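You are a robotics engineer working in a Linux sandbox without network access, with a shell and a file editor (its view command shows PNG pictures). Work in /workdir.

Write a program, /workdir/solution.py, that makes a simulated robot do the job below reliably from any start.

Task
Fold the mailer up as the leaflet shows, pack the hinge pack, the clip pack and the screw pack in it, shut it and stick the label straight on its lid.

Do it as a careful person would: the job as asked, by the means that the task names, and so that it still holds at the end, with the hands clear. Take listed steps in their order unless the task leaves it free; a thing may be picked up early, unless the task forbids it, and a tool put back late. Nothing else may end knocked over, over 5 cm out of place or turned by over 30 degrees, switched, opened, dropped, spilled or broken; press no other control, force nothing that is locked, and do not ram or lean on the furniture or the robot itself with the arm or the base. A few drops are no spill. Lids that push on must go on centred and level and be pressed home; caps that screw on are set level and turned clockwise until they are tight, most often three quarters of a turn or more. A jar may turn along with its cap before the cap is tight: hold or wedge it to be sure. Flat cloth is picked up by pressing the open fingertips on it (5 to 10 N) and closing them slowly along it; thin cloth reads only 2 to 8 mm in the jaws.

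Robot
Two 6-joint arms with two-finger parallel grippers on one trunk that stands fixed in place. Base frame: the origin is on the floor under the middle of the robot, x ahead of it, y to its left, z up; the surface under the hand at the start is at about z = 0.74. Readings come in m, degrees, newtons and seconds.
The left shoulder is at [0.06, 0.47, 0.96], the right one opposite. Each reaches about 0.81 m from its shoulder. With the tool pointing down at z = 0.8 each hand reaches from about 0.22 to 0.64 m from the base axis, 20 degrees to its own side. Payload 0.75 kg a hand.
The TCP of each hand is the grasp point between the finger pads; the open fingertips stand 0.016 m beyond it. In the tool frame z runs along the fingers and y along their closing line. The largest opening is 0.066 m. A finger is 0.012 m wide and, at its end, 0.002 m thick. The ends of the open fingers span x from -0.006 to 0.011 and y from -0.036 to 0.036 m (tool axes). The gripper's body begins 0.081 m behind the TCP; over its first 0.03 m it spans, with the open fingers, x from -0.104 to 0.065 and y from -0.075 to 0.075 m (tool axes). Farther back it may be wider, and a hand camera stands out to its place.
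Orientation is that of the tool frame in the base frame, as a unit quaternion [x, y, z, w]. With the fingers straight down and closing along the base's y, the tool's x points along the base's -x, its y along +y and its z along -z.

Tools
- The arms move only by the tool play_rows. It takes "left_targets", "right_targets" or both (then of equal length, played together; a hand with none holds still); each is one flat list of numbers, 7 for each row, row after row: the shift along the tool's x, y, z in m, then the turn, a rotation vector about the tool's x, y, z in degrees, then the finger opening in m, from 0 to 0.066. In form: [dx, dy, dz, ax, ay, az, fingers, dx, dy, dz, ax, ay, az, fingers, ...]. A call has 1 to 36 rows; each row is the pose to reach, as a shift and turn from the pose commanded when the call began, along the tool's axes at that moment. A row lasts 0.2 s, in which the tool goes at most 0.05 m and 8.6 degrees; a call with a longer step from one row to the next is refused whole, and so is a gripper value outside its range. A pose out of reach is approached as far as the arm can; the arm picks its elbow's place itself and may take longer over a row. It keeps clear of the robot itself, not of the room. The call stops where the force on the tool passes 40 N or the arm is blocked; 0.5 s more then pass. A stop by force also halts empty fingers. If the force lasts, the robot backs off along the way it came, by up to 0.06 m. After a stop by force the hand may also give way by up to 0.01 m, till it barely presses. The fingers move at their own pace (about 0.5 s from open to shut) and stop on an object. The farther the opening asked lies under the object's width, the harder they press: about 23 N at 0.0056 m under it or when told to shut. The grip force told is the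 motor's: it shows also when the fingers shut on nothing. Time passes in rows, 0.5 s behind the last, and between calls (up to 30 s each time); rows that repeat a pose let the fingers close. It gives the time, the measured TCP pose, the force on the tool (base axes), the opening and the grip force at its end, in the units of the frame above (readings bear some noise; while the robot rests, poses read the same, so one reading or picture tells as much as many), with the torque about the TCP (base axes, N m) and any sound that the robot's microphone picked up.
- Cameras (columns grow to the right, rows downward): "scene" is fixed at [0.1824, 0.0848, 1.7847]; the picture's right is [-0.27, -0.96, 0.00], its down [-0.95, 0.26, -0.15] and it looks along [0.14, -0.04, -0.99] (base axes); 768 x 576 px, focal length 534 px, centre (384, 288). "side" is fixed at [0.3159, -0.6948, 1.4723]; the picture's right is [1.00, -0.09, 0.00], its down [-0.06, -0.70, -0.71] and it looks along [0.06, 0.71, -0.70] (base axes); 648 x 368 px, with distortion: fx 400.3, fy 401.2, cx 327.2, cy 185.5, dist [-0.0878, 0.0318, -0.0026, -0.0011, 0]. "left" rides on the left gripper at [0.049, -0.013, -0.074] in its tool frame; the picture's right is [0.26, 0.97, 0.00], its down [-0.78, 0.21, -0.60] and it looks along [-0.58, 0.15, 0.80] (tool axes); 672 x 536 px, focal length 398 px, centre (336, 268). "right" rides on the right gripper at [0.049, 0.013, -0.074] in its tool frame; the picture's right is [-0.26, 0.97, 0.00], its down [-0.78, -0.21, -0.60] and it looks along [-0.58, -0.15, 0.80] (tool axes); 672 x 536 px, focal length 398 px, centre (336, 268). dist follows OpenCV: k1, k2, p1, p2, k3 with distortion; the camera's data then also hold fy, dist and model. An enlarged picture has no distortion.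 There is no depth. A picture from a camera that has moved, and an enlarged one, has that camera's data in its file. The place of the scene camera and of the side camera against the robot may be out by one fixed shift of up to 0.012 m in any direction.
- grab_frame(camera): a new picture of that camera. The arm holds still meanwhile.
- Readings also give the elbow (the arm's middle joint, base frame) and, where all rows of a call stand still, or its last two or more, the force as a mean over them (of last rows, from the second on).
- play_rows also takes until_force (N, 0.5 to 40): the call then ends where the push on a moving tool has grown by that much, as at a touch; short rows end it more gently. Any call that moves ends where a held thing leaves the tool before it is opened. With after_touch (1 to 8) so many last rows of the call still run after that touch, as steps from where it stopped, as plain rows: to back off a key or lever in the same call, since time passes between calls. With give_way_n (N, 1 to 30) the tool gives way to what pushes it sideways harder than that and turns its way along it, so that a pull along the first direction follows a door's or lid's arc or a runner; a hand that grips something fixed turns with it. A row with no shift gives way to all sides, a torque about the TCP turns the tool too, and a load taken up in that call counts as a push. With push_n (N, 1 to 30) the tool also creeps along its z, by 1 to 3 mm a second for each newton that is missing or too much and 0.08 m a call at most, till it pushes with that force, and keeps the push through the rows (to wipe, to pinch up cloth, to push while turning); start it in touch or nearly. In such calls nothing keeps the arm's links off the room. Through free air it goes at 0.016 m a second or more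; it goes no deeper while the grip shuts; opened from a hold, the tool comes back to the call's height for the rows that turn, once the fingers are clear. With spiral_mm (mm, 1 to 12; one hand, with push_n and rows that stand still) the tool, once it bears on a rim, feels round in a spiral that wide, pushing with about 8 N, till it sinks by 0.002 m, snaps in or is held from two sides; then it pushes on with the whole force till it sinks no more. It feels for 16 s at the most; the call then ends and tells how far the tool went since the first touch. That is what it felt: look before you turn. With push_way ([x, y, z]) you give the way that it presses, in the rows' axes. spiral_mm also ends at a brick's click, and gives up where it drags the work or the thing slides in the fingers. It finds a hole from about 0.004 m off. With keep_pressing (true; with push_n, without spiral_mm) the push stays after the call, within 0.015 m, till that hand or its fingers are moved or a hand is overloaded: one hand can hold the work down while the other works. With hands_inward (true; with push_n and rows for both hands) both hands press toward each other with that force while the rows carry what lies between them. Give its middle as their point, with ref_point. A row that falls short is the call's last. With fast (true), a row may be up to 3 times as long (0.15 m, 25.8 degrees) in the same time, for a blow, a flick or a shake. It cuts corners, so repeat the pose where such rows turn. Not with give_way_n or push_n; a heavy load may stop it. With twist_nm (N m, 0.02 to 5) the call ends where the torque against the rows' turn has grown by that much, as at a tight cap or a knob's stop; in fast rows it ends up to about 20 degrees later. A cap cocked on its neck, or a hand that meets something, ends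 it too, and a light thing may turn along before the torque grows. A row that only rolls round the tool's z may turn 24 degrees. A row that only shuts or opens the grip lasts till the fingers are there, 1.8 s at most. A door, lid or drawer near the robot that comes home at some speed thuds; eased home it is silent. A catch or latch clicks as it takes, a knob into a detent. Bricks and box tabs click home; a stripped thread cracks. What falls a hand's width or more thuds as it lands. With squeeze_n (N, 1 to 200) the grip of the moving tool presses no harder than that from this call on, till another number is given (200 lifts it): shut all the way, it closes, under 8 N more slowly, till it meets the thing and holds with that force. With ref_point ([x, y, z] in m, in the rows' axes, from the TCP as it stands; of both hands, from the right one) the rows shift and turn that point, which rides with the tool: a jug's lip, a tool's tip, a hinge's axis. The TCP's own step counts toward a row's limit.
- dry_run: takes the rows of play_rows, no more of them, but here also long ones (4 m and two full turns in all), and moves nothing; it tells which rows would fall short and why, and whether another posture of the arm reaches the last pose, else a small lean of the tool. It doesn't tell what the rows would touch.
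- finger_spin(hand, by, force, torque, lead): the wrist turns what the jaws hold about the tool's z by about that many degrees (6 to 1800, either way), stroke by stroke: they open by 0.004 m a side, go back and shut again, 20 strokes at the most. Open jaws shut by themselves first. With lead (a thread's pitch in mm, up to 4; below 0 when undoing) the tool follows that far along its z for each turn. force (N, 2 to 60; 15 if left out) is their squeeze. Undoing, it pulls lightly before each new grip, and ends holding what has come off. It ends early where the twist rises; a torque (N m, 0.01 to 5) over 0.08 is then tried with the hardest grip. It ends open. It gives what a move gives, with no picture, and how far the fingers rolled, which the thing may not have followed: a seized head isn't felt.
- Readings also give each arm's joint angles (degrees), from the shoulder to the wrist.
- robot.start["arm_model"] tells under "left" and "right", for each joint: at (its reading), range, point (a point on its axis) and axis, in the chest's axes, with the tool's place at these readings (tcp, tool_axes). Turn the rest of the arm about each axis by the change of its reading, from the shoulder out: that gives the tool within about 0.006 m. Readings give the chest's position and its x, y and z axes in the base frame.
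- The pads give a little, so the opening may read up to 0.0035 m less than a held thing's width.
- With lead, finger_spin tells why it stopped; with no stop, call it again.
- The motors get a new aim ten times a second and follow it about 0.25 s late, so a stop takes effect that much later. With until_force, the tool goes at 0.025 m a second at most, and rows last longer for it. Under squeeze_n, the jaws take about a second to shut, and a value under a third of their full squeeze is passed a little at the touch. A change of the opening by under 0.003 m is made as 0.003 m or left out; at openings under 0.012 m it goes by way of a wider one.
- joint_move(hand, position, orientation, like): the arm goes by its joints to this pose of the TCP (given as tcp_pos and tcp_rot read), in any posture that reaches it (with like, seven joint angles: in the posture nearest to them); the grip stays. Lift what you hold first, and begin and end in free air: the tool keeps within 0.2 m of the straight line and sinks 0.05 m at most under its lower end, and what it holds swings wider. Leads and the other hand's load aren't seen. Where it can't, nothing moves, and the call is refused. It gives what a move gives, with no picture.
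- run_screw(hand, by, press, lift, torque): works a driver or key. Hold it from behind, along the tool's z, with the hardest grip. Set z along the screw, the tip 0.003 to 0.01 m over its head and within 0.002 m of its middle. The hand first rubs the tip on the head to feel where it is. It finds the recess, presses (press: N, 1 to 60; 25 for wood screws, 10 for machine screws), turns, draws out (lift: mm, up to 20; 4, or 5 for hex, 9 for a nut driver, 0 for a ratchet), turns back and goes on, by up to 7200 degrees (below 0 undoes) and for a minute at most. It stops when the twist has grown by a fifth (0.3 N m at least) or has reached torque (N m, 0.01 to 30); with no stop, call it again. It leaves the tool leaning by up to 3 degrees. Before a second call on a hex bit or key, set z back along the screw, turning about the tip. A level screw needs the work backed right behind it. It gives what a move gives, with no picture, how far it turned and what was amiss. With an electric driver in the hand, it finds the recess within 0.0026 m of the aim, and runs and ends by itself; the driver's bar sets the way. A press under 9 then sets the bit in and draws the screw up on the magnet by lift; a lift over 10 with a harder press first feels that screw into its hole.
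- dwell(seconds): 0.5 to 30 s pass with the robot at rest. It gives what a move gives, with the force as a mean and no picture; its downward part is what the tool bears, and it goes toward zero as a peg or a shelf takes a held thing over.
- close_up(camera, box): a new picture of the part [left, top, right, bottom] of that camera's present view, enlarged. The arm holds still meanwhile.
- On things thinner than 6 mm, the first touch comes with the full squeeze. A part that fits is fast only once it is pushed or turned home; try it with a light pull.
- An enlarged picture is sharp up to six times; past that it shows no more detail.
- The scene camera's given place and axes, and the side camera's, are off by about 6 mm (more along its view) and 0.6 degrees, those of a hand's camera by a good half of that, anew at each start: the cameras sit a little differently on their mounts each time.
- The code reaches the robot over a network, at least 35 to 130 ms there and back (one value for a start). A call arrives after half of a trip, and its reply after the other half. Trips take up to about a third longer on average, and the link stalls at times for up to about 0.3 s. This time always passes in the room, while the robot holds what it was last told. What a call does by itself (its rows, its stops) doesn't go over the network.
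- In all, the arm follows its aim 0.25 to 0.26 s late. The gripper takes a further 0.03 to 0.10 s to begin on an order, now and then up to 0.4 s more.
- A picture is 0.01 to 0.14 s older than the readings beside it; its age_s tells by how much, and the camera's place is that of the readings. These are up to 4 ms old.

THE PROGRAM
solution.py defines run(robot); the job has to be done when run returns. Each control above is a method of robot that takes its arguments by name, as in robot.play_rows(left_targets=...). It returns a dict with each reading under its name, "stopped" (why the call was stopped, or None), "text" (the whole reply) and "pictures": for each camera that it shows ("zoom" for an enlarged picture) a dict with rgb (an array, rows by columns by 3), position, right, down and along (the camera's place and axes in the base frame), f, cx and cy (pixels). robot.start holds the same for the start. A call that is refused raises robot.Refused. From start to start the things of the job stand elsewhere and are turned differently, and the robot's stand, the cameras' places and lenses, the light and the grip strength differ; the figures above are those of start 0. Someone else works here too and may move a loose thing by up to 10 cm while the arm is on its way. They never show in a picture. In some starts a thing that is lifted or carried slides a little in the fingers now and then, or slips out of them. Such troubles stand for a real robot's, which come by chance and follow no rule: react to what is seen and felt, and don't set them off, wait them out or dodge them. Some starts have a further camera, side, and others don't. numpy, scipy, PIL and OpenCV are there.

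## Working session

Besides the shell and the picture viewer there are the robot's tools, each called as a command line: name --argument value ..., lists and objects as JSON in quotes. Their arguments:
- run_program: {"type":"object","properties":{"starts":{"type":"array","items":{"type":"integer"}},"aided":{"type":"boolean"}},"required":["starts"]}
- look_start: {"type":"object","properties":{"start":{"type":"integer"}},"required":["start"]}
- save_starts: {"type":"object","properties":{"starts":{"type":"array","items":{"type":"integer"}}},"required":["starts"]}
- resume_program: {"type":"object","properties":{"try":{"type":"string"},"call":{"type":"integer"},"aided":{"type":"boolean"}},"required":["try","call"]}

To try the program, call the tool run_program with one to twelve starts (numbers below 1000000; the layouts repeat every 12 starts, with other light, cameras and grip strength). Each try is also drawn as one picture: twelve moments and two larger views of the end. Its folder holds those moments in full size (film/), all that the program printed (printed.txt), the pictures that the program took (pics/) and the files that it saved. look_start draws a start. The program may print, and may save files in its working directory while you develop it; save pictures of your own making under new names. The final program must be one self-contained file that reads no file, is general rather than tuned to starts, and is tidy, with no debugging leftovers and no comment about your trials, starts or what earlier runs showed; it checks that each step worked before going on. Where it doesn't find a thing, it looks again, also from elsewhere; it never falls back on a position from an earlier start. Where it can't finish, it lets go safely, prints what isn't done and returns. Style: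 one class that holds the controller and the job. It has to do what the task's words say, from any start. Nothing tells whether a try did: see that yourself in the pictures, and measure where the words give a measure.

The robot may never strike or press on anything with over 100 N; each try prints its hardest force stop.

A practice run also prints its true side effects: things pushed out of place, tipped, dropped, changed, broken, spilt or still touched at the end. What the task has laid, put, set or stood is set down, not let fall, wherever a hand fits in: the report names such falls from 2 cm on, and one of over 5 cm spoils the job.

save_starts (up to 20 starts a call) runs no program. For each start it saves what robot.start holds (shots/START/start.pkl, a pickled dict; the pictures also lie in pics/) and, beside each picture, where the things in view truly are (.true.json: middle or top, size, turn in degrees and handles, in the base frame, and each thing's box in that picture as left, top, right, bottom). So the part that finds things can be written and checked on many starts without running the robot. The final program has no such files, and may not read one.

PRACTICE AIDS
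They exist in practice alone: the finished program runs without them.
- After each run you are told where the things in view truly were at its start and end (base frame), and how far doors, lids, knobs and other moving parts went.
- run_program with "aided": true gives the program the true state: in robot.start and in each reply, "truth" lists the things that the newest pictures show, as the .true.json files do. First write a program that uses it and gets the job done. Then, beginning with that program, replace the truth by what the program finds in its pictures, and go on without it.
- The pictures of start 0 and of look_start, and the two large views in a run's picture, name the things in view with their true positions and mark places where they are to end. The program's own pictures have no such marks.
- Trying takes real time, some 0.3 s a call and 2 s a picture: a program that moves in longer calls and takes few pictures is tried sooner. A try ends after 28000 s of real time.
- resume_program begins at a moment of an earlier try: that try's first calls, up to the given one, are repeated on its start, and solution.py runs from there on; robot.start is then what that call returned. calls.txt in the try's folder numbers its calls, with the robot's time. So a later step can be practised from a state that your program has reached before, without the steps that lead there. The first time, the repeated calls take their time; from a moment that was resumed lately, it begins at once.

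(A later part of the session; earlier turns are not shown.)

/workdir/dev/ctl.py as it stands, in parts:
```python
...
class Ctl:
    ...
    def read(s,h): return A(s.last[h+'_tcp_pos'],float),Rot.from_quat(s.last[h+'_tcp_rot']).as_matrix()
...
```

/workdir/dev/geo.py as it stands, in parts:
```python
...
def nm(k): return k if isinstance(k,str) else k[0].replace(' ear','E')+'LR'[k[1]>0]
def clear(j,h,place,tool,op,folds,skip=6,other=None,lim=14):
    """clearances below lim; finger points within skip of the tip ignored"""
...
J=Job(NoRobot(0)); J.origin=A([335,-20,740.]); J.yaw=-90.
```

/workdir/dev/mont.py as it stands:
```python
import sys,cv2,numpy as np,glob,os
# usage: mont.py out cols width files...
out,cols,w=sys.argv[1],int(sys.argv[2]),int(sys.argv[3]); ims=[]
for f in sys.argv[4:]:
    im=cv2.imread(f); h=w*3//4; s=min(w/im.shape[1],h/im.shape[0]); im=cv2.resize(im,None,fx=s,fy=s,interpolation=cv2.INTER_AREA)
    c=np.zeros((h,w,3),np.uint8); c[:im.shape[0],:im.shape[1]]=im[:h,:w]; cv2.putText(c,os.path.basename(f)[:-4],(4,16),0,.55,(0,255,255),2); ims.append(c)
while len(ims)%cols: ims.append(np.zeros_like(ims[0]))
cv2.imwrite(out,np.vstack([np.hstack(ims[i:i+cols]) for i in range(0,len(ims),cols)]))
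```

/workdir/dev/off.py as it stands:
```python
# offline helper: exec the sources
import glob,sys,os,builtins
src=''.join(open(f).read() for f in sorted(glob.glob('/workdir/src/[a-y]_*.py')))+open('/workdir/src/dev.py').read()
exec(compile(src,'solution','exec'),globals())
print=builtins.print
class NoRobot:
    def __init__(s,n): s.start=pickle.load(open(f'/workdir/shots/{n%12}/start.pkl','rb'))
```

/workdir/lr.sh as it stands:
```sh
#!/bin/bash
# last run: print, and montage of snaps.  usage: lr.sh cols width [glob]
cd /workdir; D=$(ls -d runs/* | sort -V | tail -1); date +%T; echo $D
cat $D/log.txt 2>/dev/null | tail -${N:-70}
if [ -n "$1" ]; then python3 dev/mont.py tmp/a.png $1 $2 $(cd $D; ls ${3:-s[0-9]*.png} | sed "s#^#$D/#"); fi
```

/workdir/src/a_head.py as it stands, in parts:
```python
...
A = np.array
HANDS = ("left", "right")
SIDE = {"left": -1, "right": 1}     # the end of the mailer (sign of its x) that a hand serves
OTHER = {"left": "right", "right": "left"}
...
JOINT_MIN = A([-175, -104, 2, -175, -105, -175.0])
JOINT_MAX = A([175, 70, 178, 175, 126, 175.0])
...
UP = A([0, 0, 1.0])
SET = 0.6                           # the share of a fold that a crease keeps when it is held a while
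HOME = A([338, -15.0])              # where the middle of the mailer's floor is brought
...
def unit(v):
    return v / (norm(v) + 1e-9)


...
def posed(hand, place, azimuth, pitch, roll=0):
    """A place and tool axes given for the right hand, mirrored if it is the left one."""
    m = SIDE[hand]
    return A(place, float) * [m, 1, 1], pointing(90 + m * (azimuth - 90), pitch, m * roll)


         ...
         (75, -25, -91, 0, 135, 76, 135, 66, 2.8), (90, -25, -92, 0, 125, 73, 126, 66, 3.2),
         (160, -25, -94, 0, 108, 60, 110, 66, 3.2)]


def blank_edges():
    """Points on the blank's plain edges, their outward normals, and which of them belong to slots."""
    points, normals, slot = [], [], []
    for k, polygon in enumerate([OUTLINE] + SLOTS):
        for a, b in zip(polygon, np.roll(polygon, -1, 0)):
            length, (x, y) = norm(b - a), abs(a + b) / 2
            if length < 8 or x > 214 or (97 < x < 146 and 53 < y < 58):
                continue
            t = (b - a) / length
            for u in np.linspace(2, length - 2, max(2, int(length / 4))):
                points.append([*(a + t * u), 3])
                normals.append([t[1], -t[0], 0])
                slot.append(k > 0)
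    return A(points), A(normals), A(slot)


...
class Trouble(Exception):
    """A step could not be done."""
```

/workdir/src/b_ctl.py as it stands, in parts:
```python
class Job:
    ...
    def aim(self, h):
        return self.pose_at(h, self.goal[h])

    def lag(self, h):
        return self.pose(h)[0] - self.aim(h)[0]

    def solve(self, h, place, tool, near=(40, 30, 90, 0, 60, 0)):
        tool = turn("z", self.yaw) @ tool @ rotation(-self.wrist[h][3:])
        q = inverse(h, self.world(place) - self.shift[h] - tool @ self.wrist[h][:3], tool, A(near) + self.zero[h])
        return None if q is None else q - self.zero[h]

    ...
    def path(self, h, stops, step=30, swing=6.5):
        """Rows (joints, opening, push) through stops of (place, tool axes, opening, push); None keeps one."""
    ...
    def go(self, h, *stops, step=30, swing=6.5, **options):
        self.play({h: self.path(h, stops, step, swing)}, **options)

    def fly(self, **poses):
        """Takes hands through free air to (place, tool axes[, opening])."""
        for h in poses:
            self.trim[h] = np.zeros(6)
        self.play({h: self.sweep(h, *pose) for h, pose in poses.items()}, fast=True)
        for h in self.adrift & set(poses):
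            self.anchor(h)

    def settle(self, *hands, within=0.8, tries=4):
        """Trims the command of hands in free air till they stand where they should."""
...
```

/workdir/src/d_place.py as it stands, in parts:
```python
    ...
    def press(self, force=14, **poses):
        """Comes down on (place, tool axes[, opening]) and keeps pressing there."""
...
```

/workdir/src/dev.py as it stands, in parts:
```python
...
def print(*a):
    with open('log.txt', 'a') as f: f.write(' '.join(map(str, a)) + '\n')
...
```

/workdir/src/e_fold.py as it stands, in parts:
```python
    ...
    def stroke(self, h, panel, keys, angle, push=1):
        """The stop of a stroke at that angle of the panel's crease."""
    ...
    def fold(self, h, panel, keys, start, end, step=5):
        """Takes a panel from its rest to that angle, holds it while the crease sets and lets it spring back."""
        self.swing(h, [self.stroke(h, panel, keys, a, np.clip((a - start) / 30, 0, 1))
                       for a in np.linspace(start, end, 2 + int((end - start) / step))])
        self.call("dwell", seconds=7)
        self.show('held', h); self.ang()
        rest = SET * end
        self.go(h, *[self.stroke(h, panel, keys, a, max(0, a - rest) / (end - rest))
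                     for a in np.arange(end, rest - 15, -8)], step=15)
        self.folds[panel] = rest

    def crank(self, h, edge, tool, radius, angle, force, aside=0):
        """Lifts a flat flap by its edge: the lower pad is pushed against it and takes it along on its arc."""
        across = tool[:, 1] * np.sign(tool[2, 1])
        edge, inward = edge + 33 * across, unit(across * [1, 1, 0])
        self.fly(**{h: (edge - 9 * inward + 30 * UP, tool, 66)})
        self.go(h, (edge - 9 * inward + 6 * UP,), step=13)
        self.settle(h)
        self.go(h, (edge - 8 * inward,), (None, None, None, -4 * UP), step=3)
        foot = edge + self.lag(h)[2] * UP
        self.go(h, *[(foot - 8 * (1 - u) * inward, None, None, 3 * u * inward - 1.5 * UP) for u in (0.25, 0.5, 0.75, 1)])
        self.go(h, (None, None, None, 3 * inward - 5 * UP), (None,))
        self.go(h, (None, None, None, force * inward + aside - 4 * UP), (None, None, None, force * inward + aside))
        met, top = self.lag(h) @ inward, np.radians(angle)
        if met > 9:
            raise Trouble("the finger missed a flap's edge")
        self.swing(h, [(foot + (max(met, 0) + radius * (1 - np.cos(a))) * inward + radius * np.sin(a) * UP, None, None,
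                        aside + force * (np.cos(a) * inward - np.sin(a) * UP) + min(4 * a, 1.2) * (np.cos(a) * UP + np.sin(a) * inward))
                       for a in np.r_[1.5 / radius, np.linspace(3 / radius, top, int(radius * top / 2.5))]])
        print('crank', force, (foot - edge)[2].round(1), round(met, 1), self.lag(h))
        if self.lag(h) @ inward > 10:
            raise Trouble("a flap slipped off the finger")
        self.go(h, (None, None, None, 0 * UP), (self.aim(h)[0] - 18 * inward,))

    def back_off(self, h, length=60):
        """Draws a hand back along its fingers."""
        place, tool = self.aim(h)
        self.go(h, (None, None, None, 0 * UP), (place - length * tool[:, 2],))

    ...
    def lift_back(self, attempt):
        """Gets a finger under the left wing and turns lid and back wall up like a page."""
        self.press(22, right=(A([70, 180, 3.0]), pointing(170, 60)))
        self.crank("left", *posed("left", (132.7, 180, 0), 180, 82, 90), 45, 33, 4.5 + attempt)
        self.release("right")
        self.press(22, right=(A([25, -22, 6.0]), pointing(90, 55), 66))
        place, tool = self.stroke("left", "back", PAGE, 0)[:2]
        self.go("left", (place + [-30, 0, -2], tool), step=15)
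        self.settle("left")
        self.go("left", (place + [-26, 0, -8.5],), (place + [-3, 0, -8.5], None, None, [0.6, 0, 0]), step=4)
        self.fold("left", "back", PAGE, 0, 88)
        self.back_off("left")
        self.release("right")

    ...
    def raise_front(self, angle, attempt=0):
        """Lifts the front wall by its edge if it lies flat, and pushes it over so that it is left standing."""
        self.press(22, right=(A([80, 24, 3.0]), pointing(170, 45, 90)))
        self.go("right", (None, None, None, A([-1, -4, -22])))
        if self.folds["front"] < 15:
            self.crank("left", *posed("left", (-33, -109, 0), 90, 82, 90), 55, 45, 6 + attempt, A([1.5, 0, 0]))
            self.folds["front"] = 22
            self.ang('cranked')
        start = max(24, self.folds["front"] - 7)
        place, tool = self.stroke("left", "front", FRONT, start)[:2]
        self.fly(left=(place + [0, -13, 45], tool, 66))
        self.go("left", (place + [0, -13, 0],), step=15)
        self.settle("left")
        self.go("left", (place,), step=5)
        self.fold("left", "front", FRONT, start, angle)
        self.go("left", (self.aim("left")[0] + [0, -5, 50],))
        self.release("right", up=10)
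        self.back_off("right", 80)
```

resume_program --try "044_start4" --call 246 --aided true

```text
start 4: the program ran to its end; ended at 432 s after 66 calls; force stops 0; side effects: none; picture: runs/046_start4/film.png
truly, at the start (base frame, m): mailer middle [0.445, 0.052, 0.741], turned 132.0 degrees; hinge pack middle [0.326, 0.297, 0.748], turned 48.0 degrees; mailer inside top [0.442, 0.049, 0.743], turned 132.0 degrees; clip pack middle [0.466, 0.257, 0.748], turned -32.0 degrees; screw pack middle [0.52, 0.369, 0.748], turned -151.0 degrees; label middle [0.499, -0.4, 0.815], turned -89.0 degrees; mailer right inner wall middle [0.32, 0.191, 0.741], turned to 0.0 degrees (shut 90.0, open 0.0); mailer right wall top middle [0.34, 0.169, 0.741], turned to 0.0 degrees (shut 90.0, open 0.0); mailer lid middle [0.324, -0.056, 0.741], turned to -0.0 degrees (shut 90.0, open 0.0); mailer right outer wall middle [0.361, 0.146, 0.741], turned to -0.0 degrees (shut 90.0, open 0.0); mailer back wall middle [0.384, -0.002, 0.741], turned to -0.0 degrees (shut 90.0, open 0.0); mailer right front ear middle [0.425, 0.194, 0.741], turned to -0.0 degrees (shut 90.0, open 0.0); mailer left lid wing middle [0.395, -0.136, 0.741], turned to 0.0 degrees (shut 90.0, open 0.0); mailer tuck flap middle [0.268, -0.107, 0.741], turned to -0.0 degrees (shut 90.0, open 0.0); mailer left back ear middle [0.464, -0.09, 0.741], turned to 0.0 degrees (shut 90.0, open 0.0); mailer right lid wing middle [0.252, 0.023, 0.741], turned to 0.0 degrees (shut 90.0, open 0.0)
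truly, at the end (base frame, m): mailer middle [0.386, -0.005, 0.741], turned -93.0 degrees; hinge pack middle [0.326, 0.297, 0.748], turned 48.0 degrees; mailer inside top [0.39, -0.005, 0.743], turned -93.0 degrees; clip pack middle [0.466, 0.257, 0.748], turned -32.0 degrees; screw pack middle [0.52, 0.369, 0.748], turned -151.0 degrees; label middle [0.499, -0.4, 0.815], turned -89.0 degrees; label feeder middle [0.539, -0.399, 0.777], turned -89.0 degrees; mailer right inner wall middle [0.376, -0.192, 0.742], turned to 0.0 degrees (shut 90.0, open 0.0); mailer left inner wall middle [0.396, 0.182, 0.742], turned to -0.0 degrees (shut 90.0, open 0.0); mailer right wall top middle [0.378, -0.162, 0.742], turned to 0.1 degrees (shut 90.0, open 0.0); mailer right lid wing middle [0.457, -0.116, 0.847], turned to 0.1 degrees (shut 90.0, open 0.0); mailer right front ear middle [0.315, -0.117, 0.768], turned to -28.5 degrees (shut 90.0, open 0.0); mailer left front ear middle [0.328, 0.114, 0.768], turned to -28.5 degrees (shut 90.0, open 0.0); mailer left wall top middle [0.395, 0.151, 0.742], turned to 0.3 degrees (shut 90.0, open 0.0); mailer right outer wall middle [0.38, -0.131, 0.742], turned to 0.0 degrees (shut 90.0, open 0.0); mailer right back ear middle [0.44, -0.127, 0.767], turned to -1.2 degrees (shut 90.0, open 0.0)
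truly, parts that move: mailer right inner wall turns from 90 (shut) to 0 (open) degrees: 0 at the start, 0 to 0 on the way, 0 at the end; mailer right wall top turns from 90 (shut) to 0 (open) degrees: 0 at the start, 0 to 0.1 on the way, 0.1 at the end; mailer lid turns from 90 (shut) to 0 (open) degrees: -0 at the start, -0 to 0.8 on the way, 0.8 at the end; mailer right outer wall turns from 90 (shut) to 0 (open) degrees: -0 at the start, -0 to -0 on the way, 0 at the end; mailer back wall turns from 90 (shut) to 0 (open) degrees: -0 at the start, -0 to 78.1 on the way, 77.7 at the end; mailer right front ear turns from 90 (shut) to 0 (open) degrees: -0 at the start, -54.8 to 0.6 on the way, -28.5 at the end; mailer left lid wing turns from 90 (shut) to 0 (open) degrees: 0 at the start, 0 to 12.7 on the way, 12.7 at the end; mailer tuck flap turns from 90 (shut) to 0 (open) degrees: -0 at the start, -0 to 0.1 on the way, 0.1 at the end
```

```bash
cd /workdir && ./lr.sh 2 500 2>&1 | cut -c1-220
```

```text
08:06:27
runs/046_start4
load (0.0999999999999659, '/workdir/runs/044_start4/ck_brought.pkl')
   248 t=335.7 r p=[79.9 23.7  9.9] e=[-0.1 -0.3 -1.1] F=[0. 0. 0.] op=0
   249 t=336.4 r p=[79.8 23.4 11.2] e=[-0.2 -0.6  0.2] F=[0. 0. 0.] op=0
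   250 t=338.4 r p=[79.2 23.8  2.8] e=[-0.8 -0.2 -0.2] F=[  0.   0. -22.] op=0
   251 t=339.4 r p=[79.2 23.2  2.5] e=[-0.8 -0.8 -0.5] F=[ -1.  -4. -22.] op=0
   253 t=343.1 l p=[ 32.6 -86.2   8.8] e=[-0.4 -0.9 -1.8] F=[0. 0. 0.] op=66 | r p=[79.2 22.8  2.5] e=[-0.8 -1.2 -0.5] F=[ -1.  -4. -22.] op=0
   254 t=343.9 l p=[ 32.8 -85.8   9.8] e=[-0.2 -0.5 -0.8] F=[0. 0. 0.] op=66 | r p=[79.2 22.8  2.5] e=[-0.8 -1.2 -0.5] F=[ -1.  -4. -22.] op=0
   255 t=344.7 l p=[ 31.5 -84.9   9.9] e=[-1.5  0.4 -0.7] F=[0. 0. 0.] op=66 | r p=[79.2 22.8  2.5] e=[-0.8 -1.2 -0.5] F=[ -1.  -4. -22.] op=0
   256 t=345.5 l p=[ 34.4 -85.5  12.8] e=[ 1.4 -0.2  2.2] F=[0. 0. 0.] op=66 | r p=[79.2 22.7  2.5] e=[-0.8 -1.3 -0.5] F=[ -1.  -4. -22.] op=0
   257 t=346.3 l p=[ 33.2 -83.3  12.2] e=[0.2 2.1 1.6] F=[0. 0. 0.] op=66 | r p=[79.2 22.7  2.5] e=[-0.8 -1.3 -0.5] F=[ -1.  -4. -22.] op=0
   258 t=347.7 l p=[ 32.7 -84.2   3.9] e=[-0.3  0.1 -0.7] F=[ 0.  0. -4.] op=66 | r p=[79.2 22.6  2.5] e=[-0.8 -1.4 -0.5] F=[ -1.  -4. -22.] op=0
   259 t=349.0 l p=[ 31.8 -76.6   4.7] e=[-1.2 -0.3  0.8] F=[ 0.   3.  -1.5] op=66 | r p=[79.3 22.7  2.5] e=[-0.7 -1.3 -0.5] F=[ -1.  -4. -22.] op=0
   260 t=350.0 l p=[ 31.8 -76.6   4.7] e=[-1.2 -0.3  0.7] F=[ 0.  3. -5.] op=66 | r p=[79.3 22.7  2.5] e=[-0.7 -1.3 -0.5] F=[ -1.  -4. -22.] op=0
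   261 t=351.0 l p=[ 32.6 -76.5   5.4] e=[-0.4 -0.2  1.5] F=[1.5 6.  0. ] op=66 | r p=[79.5 22.8  2.3] e=[-0.5 -1.2 -0.7] F=[ -1.  -4. -22.] op=0
   262 t=355.1 l p=[ 30.3 -66.8  34. ] e=[-2.7 -6.6 -8.8] F=[ 1.5  5.1 -3.4] op=66 | r p=[79.7 23.3  2.3] e=[-0.3 -0.7 -0.7] F=[ -1.  -4. -22.] op=0
  more 10.9 1.4
   263 t=356.1 l p=[ 30.4 -63.9  38.3] e=[-2.6 -3.7 -4.5] F=[ 1.5  6.  -2.4] op=66 | r p=[80.  23.   2.6] e=[ 0.  -1.  -0.4] F=[ -1.  -4. -22.] op=0
  more 5.8 2.1
   264 t=357.2 l p=[ 30.5 -55.3  48.4] e=[-2.5  4.9  5.6] F=[ 1.5  6.5 -1.9] op=66 | r p=[80.  23.1  2.6] e=[ 0.  -0.9 -0.4] F=[ -1.  -4. -22.] op=0
  more -7.5 1.2
   265 t=358.1 l p=[ 29.5 -33.9  60.4] e=[-3.5 26.3 17.6] F=[ 1.5  5.9 -2.6] op=66 | r p=[79.9 22.9  2.8] e=[-0.1 -1.1 -0.2] F=[ -1.  -4. -22.] op=0
  more -30.9 -2.7
   266 t=359.1 l p=[ 29.1 -40.3  57.2] e=[-3.9 19.9 14.4] F=[ 1.5  3.2 -5.3] op=66 | r p=[80.  22.8  2.7] e=[ 0.  -1.2 -0.3] F=[ -1.  -4. -22.] op=0
  more -24.1 -5.7
   267 t=360.1 l p=[ 33.9 -54.1  49. ] e=[0.9 6.1 6.2] F=[ 1.5  1.2 -7.5] op=66 | r p=[79.9 22.7  2.8] e=[-0.1 -1.3 -0.2] F=[ -1.  -4. -22.] op=0
crank 6 -0.7 -0.2 [0.85 6.14 6.18]
   268 t=361.3 l p=[ 34.4 -80.   43.7] e=[ 1.4 -1.8  0.9] F=[0. 0. 0.] op=66 | r p=[79.9 22.7  2.8] e=[-0.1 -1.3 -0.2] F=[ -1.  -4. -22.] op=0
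  ## cranked box [-5.  4.  1.] 0 tilt 0  bw=78 fw=36 lid=1 Rbe=-1 Rfe=1
   271 t=363.5 l p=[ 23.6 -79.5  10.8] e=[-0.9 -0.3  0.1] F=[0. 0. 0.] op=66 | r p=[79.9 22.6  2.8] e=[-0.1 -1.4 -0.2] F=[ -1.  -4. -22.] op=0
   272 t=364.3 l p=[ 23.7 -79.5   8.2] e=[-0.8 -0.3 -2.4] F=[0. 0. 0.] op=66 | r p=[79.9 22.6  2.8] e=[-0.1 -1.4 -0.2] F=[ -1.  -4. -22.] op=0
   273 t=365.0 l p=[ 25.3 -77.9  11. ] e=[0.8 1.4 0.3] F=[0. 0. 0.] op=66 | r p=[79.9 22.6  2.8] e=[-0.1 -1.4 -0.2] F=[ -1.  -4. -22.] op=0
   274 t=365.8 l p=[ 24.1 -80.   11.4] e=[-0.4 -0.8  0.7] F=[0. 0. 0.] op=66 | r p=[79.9 22.6  2.8] e=[-0.1 -1.4 -0.2] F=[ -1.  -4. -22.] op=0
   275 t=366.6 l p=[ 23.7 -79.5  10. ] e=[-0.8 -0.3 -0.7] F=[0. 0. 0.] op=66 | r p=[79.9 22.6  2.8] e=[-0.1 -1.4 -0.2] F=[ -1.  -4. -22.] op=0
   276 t=367.7 l p=[ 24.  -67.5   9.5] e=[-0.5 -1.2 -1.2] F=[0. 0. 0.] op=66 | r p=[79.9 22.5  2.8] e=[-0.1 -1.5 -0.2] F=[ -1.  -4. -22.] op=0
   277 t=373.1 l p=[22.4  2.8 41.1] e=[-0.5 -0.3 -2. ] F=[ 0.   2.3 -2.3] op=66 | r p=[79.8 22.5  2.8] e=[-0.2 -1.5 -0.2] F=[ -1.  -4. -22.] op=0
held t=380.7 l p=[22.5  3.6 40.8] err=[-0.4  0.5 -2.3] rot=[ 0.4  0.2 -0.6] op=65.9
  ##  box [-5.  5.  1.] -2 tilt 0  bw=78 fw=136 Lfe=-3 lid=1 Rbe=-1 Rfe=-3
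   280 t=383.1 l p=[ 23.3 -35.7  40.7] e=[-1.2  0.4 -0.8] F=[0. 0. 0.] op=66 | r p=[79.7 22.2  2.6] e=[-0.3 -1.8 -0.4] F=[ -1.  -4. -22.] op=0
   281 t=384.1 l p=[ 24.7 -40.7  90.1] e=[ 0.2  0.4 -1.3] F=[0. 0. 0.] op=66 | r p=[79.7 22.1  2.6] e=[-0.3 -1.9 -0.4] F=[ -1.  -4. -22.] op=0
   282 t=386.1 r p=[77.9 22.7 13.2] e=[-2.1 -1.3  0.2] F=[0. 0. 0.] op=0
   283 t=387.5 r p=[134.9  16.   70.4] e=[-0.9  1.9  0.9] F=[0. 0. 0.] op=0
  ## front box [-6.  5.  1.] 0 tilt 0  Lfe=-1 Rbe=-1 Rfe=-1
     fit 0.99 [380. -14.] -92.0 front=74 back=78 frontER=-2(-1) backEL=-3 backER=-2(-1) wingL=11 wingR=2(0) outerL=10 topL=-3(0) innerR=-3(0)
  more 4.4 1.3
held t=421.8 l p=[18.2 14.9 36.3] err=[-4.5  4.1  1.6] rot=[-0.1  0.5  0.3] op=65.7
  ##  box [-6.  5.  1.] 0 tilt 0  bw=78 fw=154 Lfe=-55 lid=1 Rbe=-1 Rfe=-55
  ## front box [-5.  2.  1.] 1 tilt 0  Lfe=-28 Rbe=-1 Rfe=-28
     fit 0.99 [383.5 -10. ] -94.0 front=72 back=78 frontEL=-2(-28) frontER=-1(-28) backER=-2(-1) wingL=17
== checkpoint front call 312 t=431.4
```

```bash
cd /workdir
python3 - <<'E'
p='src/a_head.py'; s=open(p).read()
s=s.replace("SET = 0.6 ","SET = 0.55")
s=s.replace('''

def blank_edges''','''
EARS = {"front ear": [(0, 131, -73, -2, 140, 45, 0, 0, 0.9), (90, 131, -73, -3, 165, 45, 0, 0, 0.9),
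                      (160, 131, -73, -3, 200, 45, 0, 0, 0.9)],
        "back ear": [(0, 131, 73, -2, 218, 45, 0, 0, 0.9), (90, 131, 73, -3, 190, 45, 0, 0, 0.9),
                     (160, 131, 73, -3, 160, 45, 0, 0, 0.9)]}


def blank_edges''').replace("66, 3.2)]\n\nEARS","66, 3.2)]\nEARS")
open(p,'w').write(s)
p='src/e_fold.py'; s=open(p).read()
i=s.index("    def crank("); j=s.index("    def back_off")
s=s[:i]+'''    def crank(self, h, edge, tool, radius, angle, force, lift, aside=0):
        """Lifts a flat flap by its edge: the lower pad is pushed against it and takes it along on its arc."""
        across = tool[:, 1] * np.sign(tool[2, 1])
        edge, inward = edge + 33 * across, unit(across * [1, 1, 0])
        self.fly(**{h: (edge - 9 * inward + 30 * UP, tool, 66)})
        self.go(h, (edge - 9 * inward + 6 * UP,), step=13)
        self.settle(h, within=1.2)
        self.go(h, (edge - 8 * inward,), (None, None, None, -4 * UP), step=3)
        foot = edge + self.lag(h)[2] * UP
        self.go(h, *[(foot - 8 * (1 - u) * inward, None, None, 3 * u * inward - 1.5 * UP) for u in (0.25, 0.5, 0.75, 1)])
        self.go(h, (None, None, None, 3 * inward - 5 * UP), (None,))
        self.go(h, (None, None, None, force * (inward + aside) - 4 * UP), (None, None, None, force * (inward + aside)))
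        met, top, stops = self.lag(h) @ inward, np.radians(angle), []
        if met > 9:
            raise Trouble("the finger missed a flap's edge")
        for a in np.r_[1.5 / radius, np.linspace(3 / radius, top, int(radius * top / 2.5))]:
            radial, along = np.cos(a) * inward - np.sin(a) * UP, np.cos(a) * UP + np.sin(a) * inward
            stops.append((foot + (max(met, 0) + radius) * inward - radius * radial, None, None,
                          force * min(1, 1.3 - 1.2 * a) * (radial + aside) + lift * min(4 * a, 1) * along))
        self.go(h, *stops)
        print('crank', force, (foot - edge)[2].round(1), round(met, 1), self.lag(h))
        if self.lag(h) @ radial > 8:
            raise Trouble("a flap slipped off the finger")
        self.go(h, (None, None, None, 0 * UP), (self.aim(h)[0] - 18 * inward,))

'''+s[j:]
s=s.replace("45, 33, 4.5 + attempt)","45, 32, 4.5 + attempt, 1.3)").replace("55, 45, 6 + attempt, A([1.5, 0, 0]))","55, 48, 6 + attempt, 2.2, A([0.25, 0, 0]))")
s=s.replace('''self.stroke(h, panel, keys, a, max(0, a - rest) / (end - rest))''','''self.stroke(h, panel, keys, a, max(0, a - rest) / (end - rest))''')
s+='''
    def hold_floor(self, h):
        self.press(20, **{h: posed(h, (48, -3, 3), 180, 80, 90)})

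    def fold_ear(self, h, name, angle):
        """Pushes an ear in, low down where its wall gives least."""
        panel, keys = (name, SIDE[h]), EARS[name]
        start = self.folds[panel] - 16
        place, tool = self.stroke(h, panel, keys, start)[:2]
        self.fly(**{h: (place - 60 * tool[:, 2] + 15 * UP, tool, 0)})
        self.go(h, (place,), step=20)
        self.settle(h, within=2)
        self.fold(h, panel, keys, start, angle, step=8)
        self.go(h, (self.aim(h)[0] + [30 * SIDE[h], 0, 50],))
'''
open(p,'w').write(s)
E
cat > tmp/s1.py <<'E'
exec(open('/workdir/dev/geo.py').read())
J.origin=A([380,-15,740.])
for h in HANDS:
  m=SIDE[h]; o=OTHER[h]
  J.folds={'back':78,('wing',-1):13,'front':78,('front ear',-m):88,('back ear',-m):88}
  for hp in ((48,-3,3,180,80,90),(48,-3,3,180,80,-90),(48,-10,3,170,65,90),(48,-10,3,170,65,-90),(40,-10,3,185,55,90),(40,-10,3,185,55,-90)):
    H=posed(o,hp[:3],*hp[3:]); c,q=clear(J,o,*H,0,J.folds,lim=20); print('hold',o,hp,c,q.round())
  H=posed(o,(48,-3,3),180,80,90)
  for n in EARS:
    for a in (-16,20,60,90,120,155):
      s=J.stroke(h,(n,m),EARS[n],a); c,q=clear(J,h,*s[:3],{**J.folds,(n,m):a},other=(*H,0),lim=18); print(h,n,a,s[0].round(),c,None if q is None else q.round())
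    J.folds[n,m]=88
E
python3 tmp/s1.py
```

```text
hold right (48, -3, 3, 180, 80, 90) {'lid': (-1.4, 'd405'), 'tuck': (0.6, 'd405'), 'frontER': (11.7, 'f-63'), 'backER': (11.0, 'f-63'), 'wingR': (-1.1, 'd405')} [49. 43. 84.  9. 45. 43.]
hold right (48, -3, 3, 180, 80, -90) {'lid': (7.9, 'cam'), 'frontER': (9.8, 'f+63'), 'backER': (12.8, 'f+60'), 'wingR': (8.0, 'cam')} [  50.   43.   85.    9.   45. -137.]
hold right (48, -10, 3, 170, 65, 90) {'front': (10.4, 'cam'), 'lid': (-0.9, 'd405'), 'frontER': (-1.1, 'f-60'), 'backER': (4.0, 'f-60'), 'wingR': (-1.3, 'd405')} [ 47.  38. 100.  33.  25.  29.]
hold right (48, -10, 3, 170, 65, -90) {'front': (14.3, 'f+75'), 'lid': (19.5, 'cam'), 'frontER': (-1.4, 'f+60'), 'backER': (12.6, 'f+54')} [  47.   38.  100.   34.   24. -151.]
hold right (40, -10, 3, 185, 55, 90) {'front': (9.9, 'cam'), 'back': (17.5, 'd405'), 'lid': (-1.4, 'd405'), 'frontER': (-1.4, 'f-60'), 'backER': (-1.2, 'f-63'), 'wingR': (-1.3, 'd405')} [ 42.  41.  99.  60.  32. -13.]
hold right (40, -10, 3, 185, 55, -90) {'back': (6.5, 'cam'), 'lid': (7.5, 'cam'), 'frontER': (-1.1, 'f+57'), 'backER': (-0.7, 'f+63'), 'wingR': (5.9, 'cam')} [  42.   40.  100. -120.  -32.  -13.]
left front ear -16 [-129.  -71.   17.] {'frontEL': (-1.5, 'f+6'), 'stand': (5.1, 'rail')} [ 58.  28. 135.  12. -28.  -5.]
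left front ear 20 [-130.  -49.   22.] {'frontEL': (-1.5, 'f+9')} [ 51.  28. 132.  -7. -25.   3.]
left front ear 60 [-117.  -30.   26.] {'frontEL': (0.5, 'f+6')} [ 45.  29. 126. -41. -24.  23.]
left front ear 90 [-100.  -23.   27.] {'frontEL': (1.1, 'f-6')} [ 43.  31. 120. -64. -25.  37.]
left front ear 120 [-82. -26.  27.] {'frontEL': (1.1, 'f-6'), 'wingL': (15.1, 'rail')} [ 41.  35. 111. -91. -33.  51.]
left front ear 155 [-65. -39.  24.] {'front': (13.3, 'f-33'), 'frontEL': (1.0, 'f-6'), 'wingL': (2.4, 'rail')} [  40.   40.  101.   70.   44. -123.]
left back ear -16 [-129.   71.   17.] {'backEL': (-1.5, 'f-6'), 'wingL': (8.5, 'd405')} [  26.   57.   65.   46.   75. -121.]
left back ear 20 [-130.   49.   22.] {'backEL': (-1.5, 'f-18'), 'wingL': (5.5, 'd405')} [  27.   51.   78.   50.   67. -123.]
left back ear 60 [-117.   30.   26.] {'backEL': (0.2, 'f-6'), 'wingL': (4.3, 'f+75')} [  29.   44.   92.   60.   54. -122.]
left back ear 90 [-100.   23.   27.] {'backEL': (1.5, 'f+6'), 'wingL': (0.1, 'f+87')} [  33.   41.   98.   68.   45. -120.]
left back ear 120 [-82.  26.  27.] {'backEL': (1.3, 'f+6'), 'wingL': (-0.8, 'rail')} [  37.   39.  103.   81.   34. -120.]
left back ear 155 [-65.  39.  24.] {'back': (13.4, 'f+33'), 'lid': (12.7, 'f+48'), 'frontEL': (14.2, 'f-57'), 'backEL': (1.0, 'f+6'), 'wingL': (-1.5, 'rail')} [ 41.  39. 104. -82. -21.  58.]
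hold left (48, -3, 3, 180, 80, 90) {'lid': (-1.4, 'd405'), 'tuck': (0.6, 'd405'), 'frontEL': (11.7, 'f+63'), 'backEL': (11.0, 'f+63'), 'wingL': (-1.4, 'd405')} [51. 47. 76.  8. 49. 46.]
hold left (48, -3, 3, 180, 80, -90) {'lid': (7.9, 'cam'), 'frontEL': (9.8, 'f-63'), 'backEL': (12.8, 'f-60'), 'wingL': (8.0, 'cam')} [  52.   47.   77.    8.   49. -133.]
hold left (48, -10, 3, 170, 65, 90) {'front': (10.4, 'cam'), 'lid': (-0.9, 'd405'), 'frontEL': (-1.1, 'f+60'), 'backEL': (4.0, 'f+60'), 'wingL': (-1.3, 'd405')} [50. 41. 94. 29. 27. 36.]
hold left (48, -10, 3, 170, 65, -90) {'front': (14.3, 'f-75'), 'lid': (19.5, 'cam'), 'frontEL': (-1.4, 'f-60'), 'backEL': (12.6, 'f-54'), 'wingL': (17.4, 'cam')} [  50.   40.   94.   29.   26. -144.]
hold left (40, -10, 3, 185, 55, 90) {'front': (9.9, 'cam'), 'back': (17.5, 'd405'), 'lid': (-1.4, 'd405'), 'frontEL': (-1.4, 'f+60'), 'backEL': (-1.2, 'f+63'), 'wingL': (-1.5, 'd405')} [45. 43. 93. 56. 32. -6.]
hold left (40, -10, 3, 185, 55, -90) {'back': (6.5, 'cam'), 'lid': (7.5, 'cam'), 'frontEL': (-1.1, 'f-57'), 'backEL': (-0.7, 'f-63'), 'wingL': (1.0, 'cam')} [  45.   43.   94. -123.  -32.   -6.]
right front ear -16 [129. -71.  17.] {'frontER': (-1.5, 'f-6'), 'stand': (5.1, 'rail')} [ 54.  26. 140.   6. -31.  -2.]
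right front ear 20 [130. -49.  22.] {'frontER': (-1.5, 'f-9')} [ 47.  26. 137. -12. -29.   5.]
right front ear 60 [117. -30.  26.] {'frontER': (0.5, 'f-6')} [ 41.  28. 131. -43. -27.  21.]
right front ear 90 [100. -23.  27.] {'frontER': (1.1, 'f+6')} [ 39.  30. 125. -64. -28.  34.]
right front ear 120 [ 82. -26.  27.] {'frontER': (1.1, 'f+6')} [ 37.  33. 116. -90. -34.  47.]
right front ear 155 [ 65. -39.  24.] {'front': (13.3, 'f+33'), 'frontER': (1.0, 'f+6'), 'wingR': (10.9, 'rail')} [  37.   38.  106.   71.   45. -128.]
right back ear -16 [129.  71.  17.] {'backER': (-1.5, 'f+6'), 'wingR': (5.2, 'd405')} [  23.   55.   70.   45.   75. -125.]
right back ear 20 [130.  49.  22.] {'backER': (-1.5, 'f+18'), 'wingR': (4.2, 'd405')} [  24.   49.   83.   49.   67. -126.]
right back ear 60 [117.  30.  26.] {'backER': (0.2, 'f+6'), 'wingR': (2.2, 'f-75')} [  26.   42.   96.   60.   54. -125.]
right back ear 90 [100.  23.  27.] {'backER': (1.5, 'f-6'), 'wingR': (1.6, 'rail')} [  29.   39.  102.   69.   46. -125.]
right back ear 120 [82. 26. 27.] {'backER': (1.3, 'f-6'), 'wingR': (-0.3, 'rail')} [  33.   37.  107.   82.   35. -125.]
right back ear 155 [65. 39. 24.] {'back': (13.4, 'f-33'), 'lid': (12.7, 'f-48'), 'frontER': (14.2, 'f+57'), 'backER': (1.0, 'f-6'), 'wingR': (-0.4, 'rail')} [ 38.  37. 109. -78. -24.  52.]
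```

```bash
cd /workdir && cat > dev/dp.py <<'E'
exec(open('/workdir/dev/geo.py').read())
import itertools
def branches(j,h,p,t):
    out=[]
    for near in ((40,30,90,0,60,0),(40,30,90,0,-60,0),(40,30,90,170,-60,0),(40,30,90,-170,-60,0),(40,30,90,170,60,0),(40,30,90,-170,60,0)):
        q=j.solve(h,p,t,near)
        if q is not None and not any(abs(q-o).max()<1 for o in out): out.append(q)
    return out
def dp(j,h,stages,AZ,PI,RO,target=(),good=14,other=None,skip=8,tgt_ok=0.8,w=.02,extra=None):
    """stages: list of (label, folds list, fn(az,pitch,roll)->(place,tool,op))"""
    layers=[]
    for lab,FF,fn in stages:
        L=[]
        for apr in itertools.product(AZ,PI,RO):
            p,t,op=fn(*apr); Q=[q for q in branches(j,h,p,t) if abs(q[4])>24 and (np.minimum(q-JOINT_MIN,JOINT_MAX-q)>6).all() and q[2]>30]
            if not Q: continue
            cost=extra(lab,*apr) if extra else 0; worst=None
            for F in FF:
                c,_=clear(j,h,p,t,op,F,skip=skip,lim=good+6,other=other); c.pop('sing',0); c.pop('joint',0)
                for k,v in c.items():
                    x=8*max(0,tgt_ok-v[0]) if k in target else max(0,good+(6 if k in('stand','feeder','leaflet') else 0)-v[0])**2/10
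                    cost+=x/len(FF)
                if cost>60: break
            else:
                for q in Q: L.append((cost+max(0,35-abs(q[4]))*.2,apr,q,c))
        if not L: print('no pose for',lab); return
        layers.append(L)
    best=A([n[0] for n in layers[0]]); back=[]
    for a,b in zip(layers,layers[1:]):
        qa,qb=A([n[2] for n in a]),A([n[2] for n in b]); d=abs(qa[:,None]-qb[None])
        T=best[:,None]+w*(d**2).sum(2)/10+1e3*(qa[:,None,4]*qb[None,:,4]<0)
        back.append(T.argmin(0)); best=T.min(0)+[n[0] for n in b]
    i=best.argmin(); print('cost',best[i].round(1)); path=[i]
    for bk in back[::-1]: path.append(bk[path[-1]])
    for (lab,*_),L,i in zip(stages,layers,path[::-1]): print('  ',lab,L[i][1],round(L[i][0],1),L[i][2].round(),L[i][3])
E
cat > tmp/s1.py <<'E'
exec(open('/workdir/dev/dp.py').read())
J.origin=A([380,-15,740.]); h='left'; m=-1
name=sys.argv[1]; sg=1 if name[0]=='b' else -1; wall=name.split()[0]
J.folds={'back':78,('wing',-1):13,'front':78}
if sg>0: J.folds['front ear',m]=88
def st(a):
    FF=[{**J.folds,(name,m):a,wall:78+d} for d in ((8,) if a<60 else (0,) if a<100 else (-5,))]
    return (a,FF[:1],lambda az,p,r:(lambda s:(s[0],s[1],0))((lambda old:(J.folds.update({wall:FF[0][wall]}),J.stroke(h,(name,m),[(0,131,sg*73,-2.5,az,p,r,0,1)],a),J.folds.update({wall:old}))[1])(J.folds[wall])))
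dp(J,h,[st(a) for a in (0,45,90,125,155)],range(110,251,14),(30,42,54,66),range(-180,180,45),target=(nm((name,m)),),skip=12)
E
(python3 tmp/s1.py 'front ear' > tmp/o1 &) ; time python3 tmp/s1.py 'back ear'; sleep 5; cat tmp/o1
```

```text
cost 21.7
   0 (222, 42, 45) 3.2 [ 26.  59.  64.  47.  80. -79.] {'backEL': (0.4, 'f-12')}
   45 (208, 42, 45) 0.0 [ 27.  49.  85.  56.  63. -80.] {'backEL': (3.3, 'f-12'), 'wingL': (13.4, 'f-72')}
   90 (180, 42, 90) 2.4 [ 33.  39. 105.  84.  39. -38.] {'backEL': (6.7, 'f-12'), 'wingL': (9.1, 'f-78')}
   125 (166, 42, 90) 1.5 [ 39.  38. 108. 104.  28. -42.] {'backEL': (5.5, 'f-12'), 'wingL': (15.7, 'd405')}
   155 (166, 42, 90) 4.1 [ 39.  40. 103. 100.  27. -38.] {'back': (12.6, 'f+12'), 'lid': (14.9, 'f-36'), 'backEL': (1.9, 'f-12'), 'wingL': (9.2, 'f-78')}
cost 18.8
   0 (194, 42, -90) 10.4 [ 34.  35. 118. -97. -45. -52.] {'frontEL': (-0.5, 'f+21')}
   45 (180, 42, -45) 0.0 [ 35.  34. 120. -82. -38.  -9.] {'frontEL': (1.3, 'f+12')}
   90 (194, 42, -90) 0.1 [  34.   38.  107. -104.  -46.  -41.] {'frontEL': (4.8, 'f+12'), 'wingL': (12.8, 'cam')}
   125 (194, 42, -90) 0.0 [  37.   39.  105. -103.  -44.  -39.] {'frontEL': (5.5, 'f+12'), 'wingL': (13.8, 'cam')}
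   155 (194, 42, -90) 0.2 [  40.   39.  105. -101.  -43.  -40.] {'front': (12.6, 'f-12'), 'frontEL': (1.9, 'f+12')}
real	0m11.493s
user	0m11.399s
sys	0m0.120s
```

```bash
cd /workdir && cat > tmp/s1.py <<'E'
exec(open('/workdir/dev/dp.py').read())
J.origin=A([380,-15,740.]); h='left'; m=-1
name=sys.argv[1]; sg=1 if name[0]=='b' else -1; wall=name.split()[0]
J.folds={'back':78,('wing',-1):13,'front':78}
if sg>0: J.folds['front ear',m]=88
def st(a,fa=None):
    FF=[{**J.folds,(name,m):a if fa is None else fa,wall:78+d} for d in ((6,) if a<60 else (0,) if a<100 else (-5,))]
    return (a,FF[:1],lambda az,p,r:(lambda s:(s[0],s[1],0))((lambda old:(J.folds.update({wall:FF[0][wall]}),J.stroke(h,(name,m),[(0,131,sg*73,-2.5,az,p,r,0,1)],a),J.folds.update({wall:old}))[1])(J.folds[wall])))
dp(J,h,[st(-14,0)]+[st(a) for a in (0,45,90,125,155)],range(140,231,10),(34,40,46),range(-150,151,30),target=(nm((name,m)),),skip=12,tgt_ok=2)
E
(python3 tmp/s1.py 'front ear' > tmp/o1 &) ; time python3 tmp/s1.py 'back ear'; sleep 5; cat tmp/o1
cat > tmp/s2.py <<'E'
exec(open('/workdir/dev/dp.py').read())
J.origin=A([380,-15,740.])
F={'back':80,('wing',-1):13,'front':80,**{(k,m):88 for k in EARS for m in (-1,1)}}
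G={**F,'back':86,'front':86,**{(k,m):90 for k in ('outer','top','inner') for m in (-1,1)}}
for x,y in ((35,-5),(45,-10),(35,-15)):
  print(x,y)
  for h in HANDS: dp(J,h,[('hold',[F,G],lambda az,p,r:(*posed(h,(x,y,3),az,p,r),0))],range(130,201,10),(66,72,78,84),range(-150,181,30),extra=lambda l,az,p,r:.1*p)
E
python3 tmp/s2.py
```

```text
cost 17.6
   -14 (220, 40, 30) 0.0 [  25.   60.   61. -131.  -80.   87.] {'backEL': (9.2, 'f-12'), 'table': (17.2, 'cam')}
   0 (220, 34, 30) 6.6 [  24.   62.   62. -127.  -83.   83.] {'backEL': (1.8, 'f-12'), 'table': (6.9, 'cam')}
   45 (200, 34, 60) 0.8 [  25.   49.   91. -110.  -62.  107.] {'backEL': (5.4, 'f-12'), 'table': (11.1, 'rail')}
   90 (180, 34, 90) 0.0 [ 31.  42. 107. -84. -46. 129.] {'backEL': (8.5, 'f-12'), 'wingL': (14.7, 'f-75'), 'table': (15.7, 'rail')}
   125 (170, 34, 90) 0.0 [ 36.  41. 109. -69. -38. 125.] {'backEL': (6.4, 'f-12'), 'wingL': (18.9, 'f-78'), 'table': (17.1, 'rail')}
   155 (160, 34, 90) 0.5 [ 40.  41. 109. -51. -33. 118.] {'back': (13.7, 'f+12'), 'lid': (17.9, 'f-33'), 'frontEL': (15.3, 'cam'), 'backEL': (3.9, 'f-12'), 'wingL': (15.5, 'f-75'), 'table': (13.4, 'rail')}
cost 27.9
   -14 (150, 40, 60) 0.0 [  51.   30.  136.  169.   37. -117.] {'frontEL': (5.5, 'f+15')}
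   0 (150, 46, 60) 21.2 [  50.   27.  133.  164.   25. -112.] {'frontEL': (-0.4, 'f-12')}
   45 (160, 40, 30) 0.3 [  42.   31.  129.  139.   33. -133.] {'frontEL': (3.0, 'f+12')}
   90 (170, 34, 30) 0.0 [  38.   36.  122.  123.   41. -127.] {'frontEL': (5.7, 'f-12'), 'table': (14.4, 'cam')}
   125 (180, 40, 0) 0.0 [  40.   36.  113.   99.   37. -139.] {'frontEL': (3.8, 'f-12'), 'wingL': (19.0, 'rail')}
   155 (190, 40, 0) 0.6 [  40.   39.  108.   87.   42. -134.] {'front': (11.5, 'f-30'), 'frontEL': (2.7, 'f-12'), 'wingL': (16.2, 'rail')}
35 -5
cost 9.7
   hold (130, 78, -150) 9.7 [  56.   46.   78.   -5.   44. -130.] {'front': (11.6, 'f+63'), 'lid': (10.4, 'cam'), 'frontEL': (16.3, 'f-72'), 'outerL': (16.6, 'f-75'), 'topL': (10.9, 'f-72'), 'innerL': (10.9, 'f-72')}
cost 9.7
   hold (130, 78, -150) 9.7 [  54.   42.   86.   -5.   40. -132.] {'front': (11.6, 'f-63'), 'lid': (10.4, 'cam'), 'frontER': (16.3, 'f+72'), 'outerR': (16.6, 'f+75'), 'topR': (10.9, 'f+72'), 'innerR': (10.9, 'f+72')}
45 -10
cost 10.7
   hold (150, 84, -120) 10.7 [  55.   47.   75.    1.   52. -126.] {'front': (16.9, 'f-66'), 'lid': (8.7, 'cam'), 'frontEL': (16.6, 'f-66'), 'wingL': (13.5, 'cam'), 'outerL': (17.3, 'f-66'), 'topL': (11.1, 'f-63'), 'innerL': (11.1, 'f-63')}
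cost 10.7
   hold (150, 84, -120) 10.7 [  53.   43.   83.    1.   47. -128.] {'front': (16.9, 'f+66'), 'lid': (8.7, 'cam'), 'frontER': (16.6, 'f+66'), 'wingR': (13.5, 'cam'), 'outerR': (17.3, 'f+66'), 'topR': (11.1, 'f+63'), 'innerR': (11.1, 'f+63')}
35 -15
cost 8.6
   hold (150, 84, -120) 8.6 [  56.   48.   73.    1.   53. -124.] {'front': (12.2, 'f-63'), 'lid': (13.7, 'cam'), 'topL': (19.8, 'f-69'), 'innerL': (19.8, 'f-69')}
cost 8.6
   hold (150, 84, -120) 8.6 [  54.   44.   82.    1.   48. -127.] {'front': (12.2, 'f+63'), 'lid': (13.7, 'cam'), 'topR': (19.8, 'f+69'), 'innerR': (19.8, 'f+69')}
real	0m11.121s
user	0m11.006s
sys	0m0.104s
```

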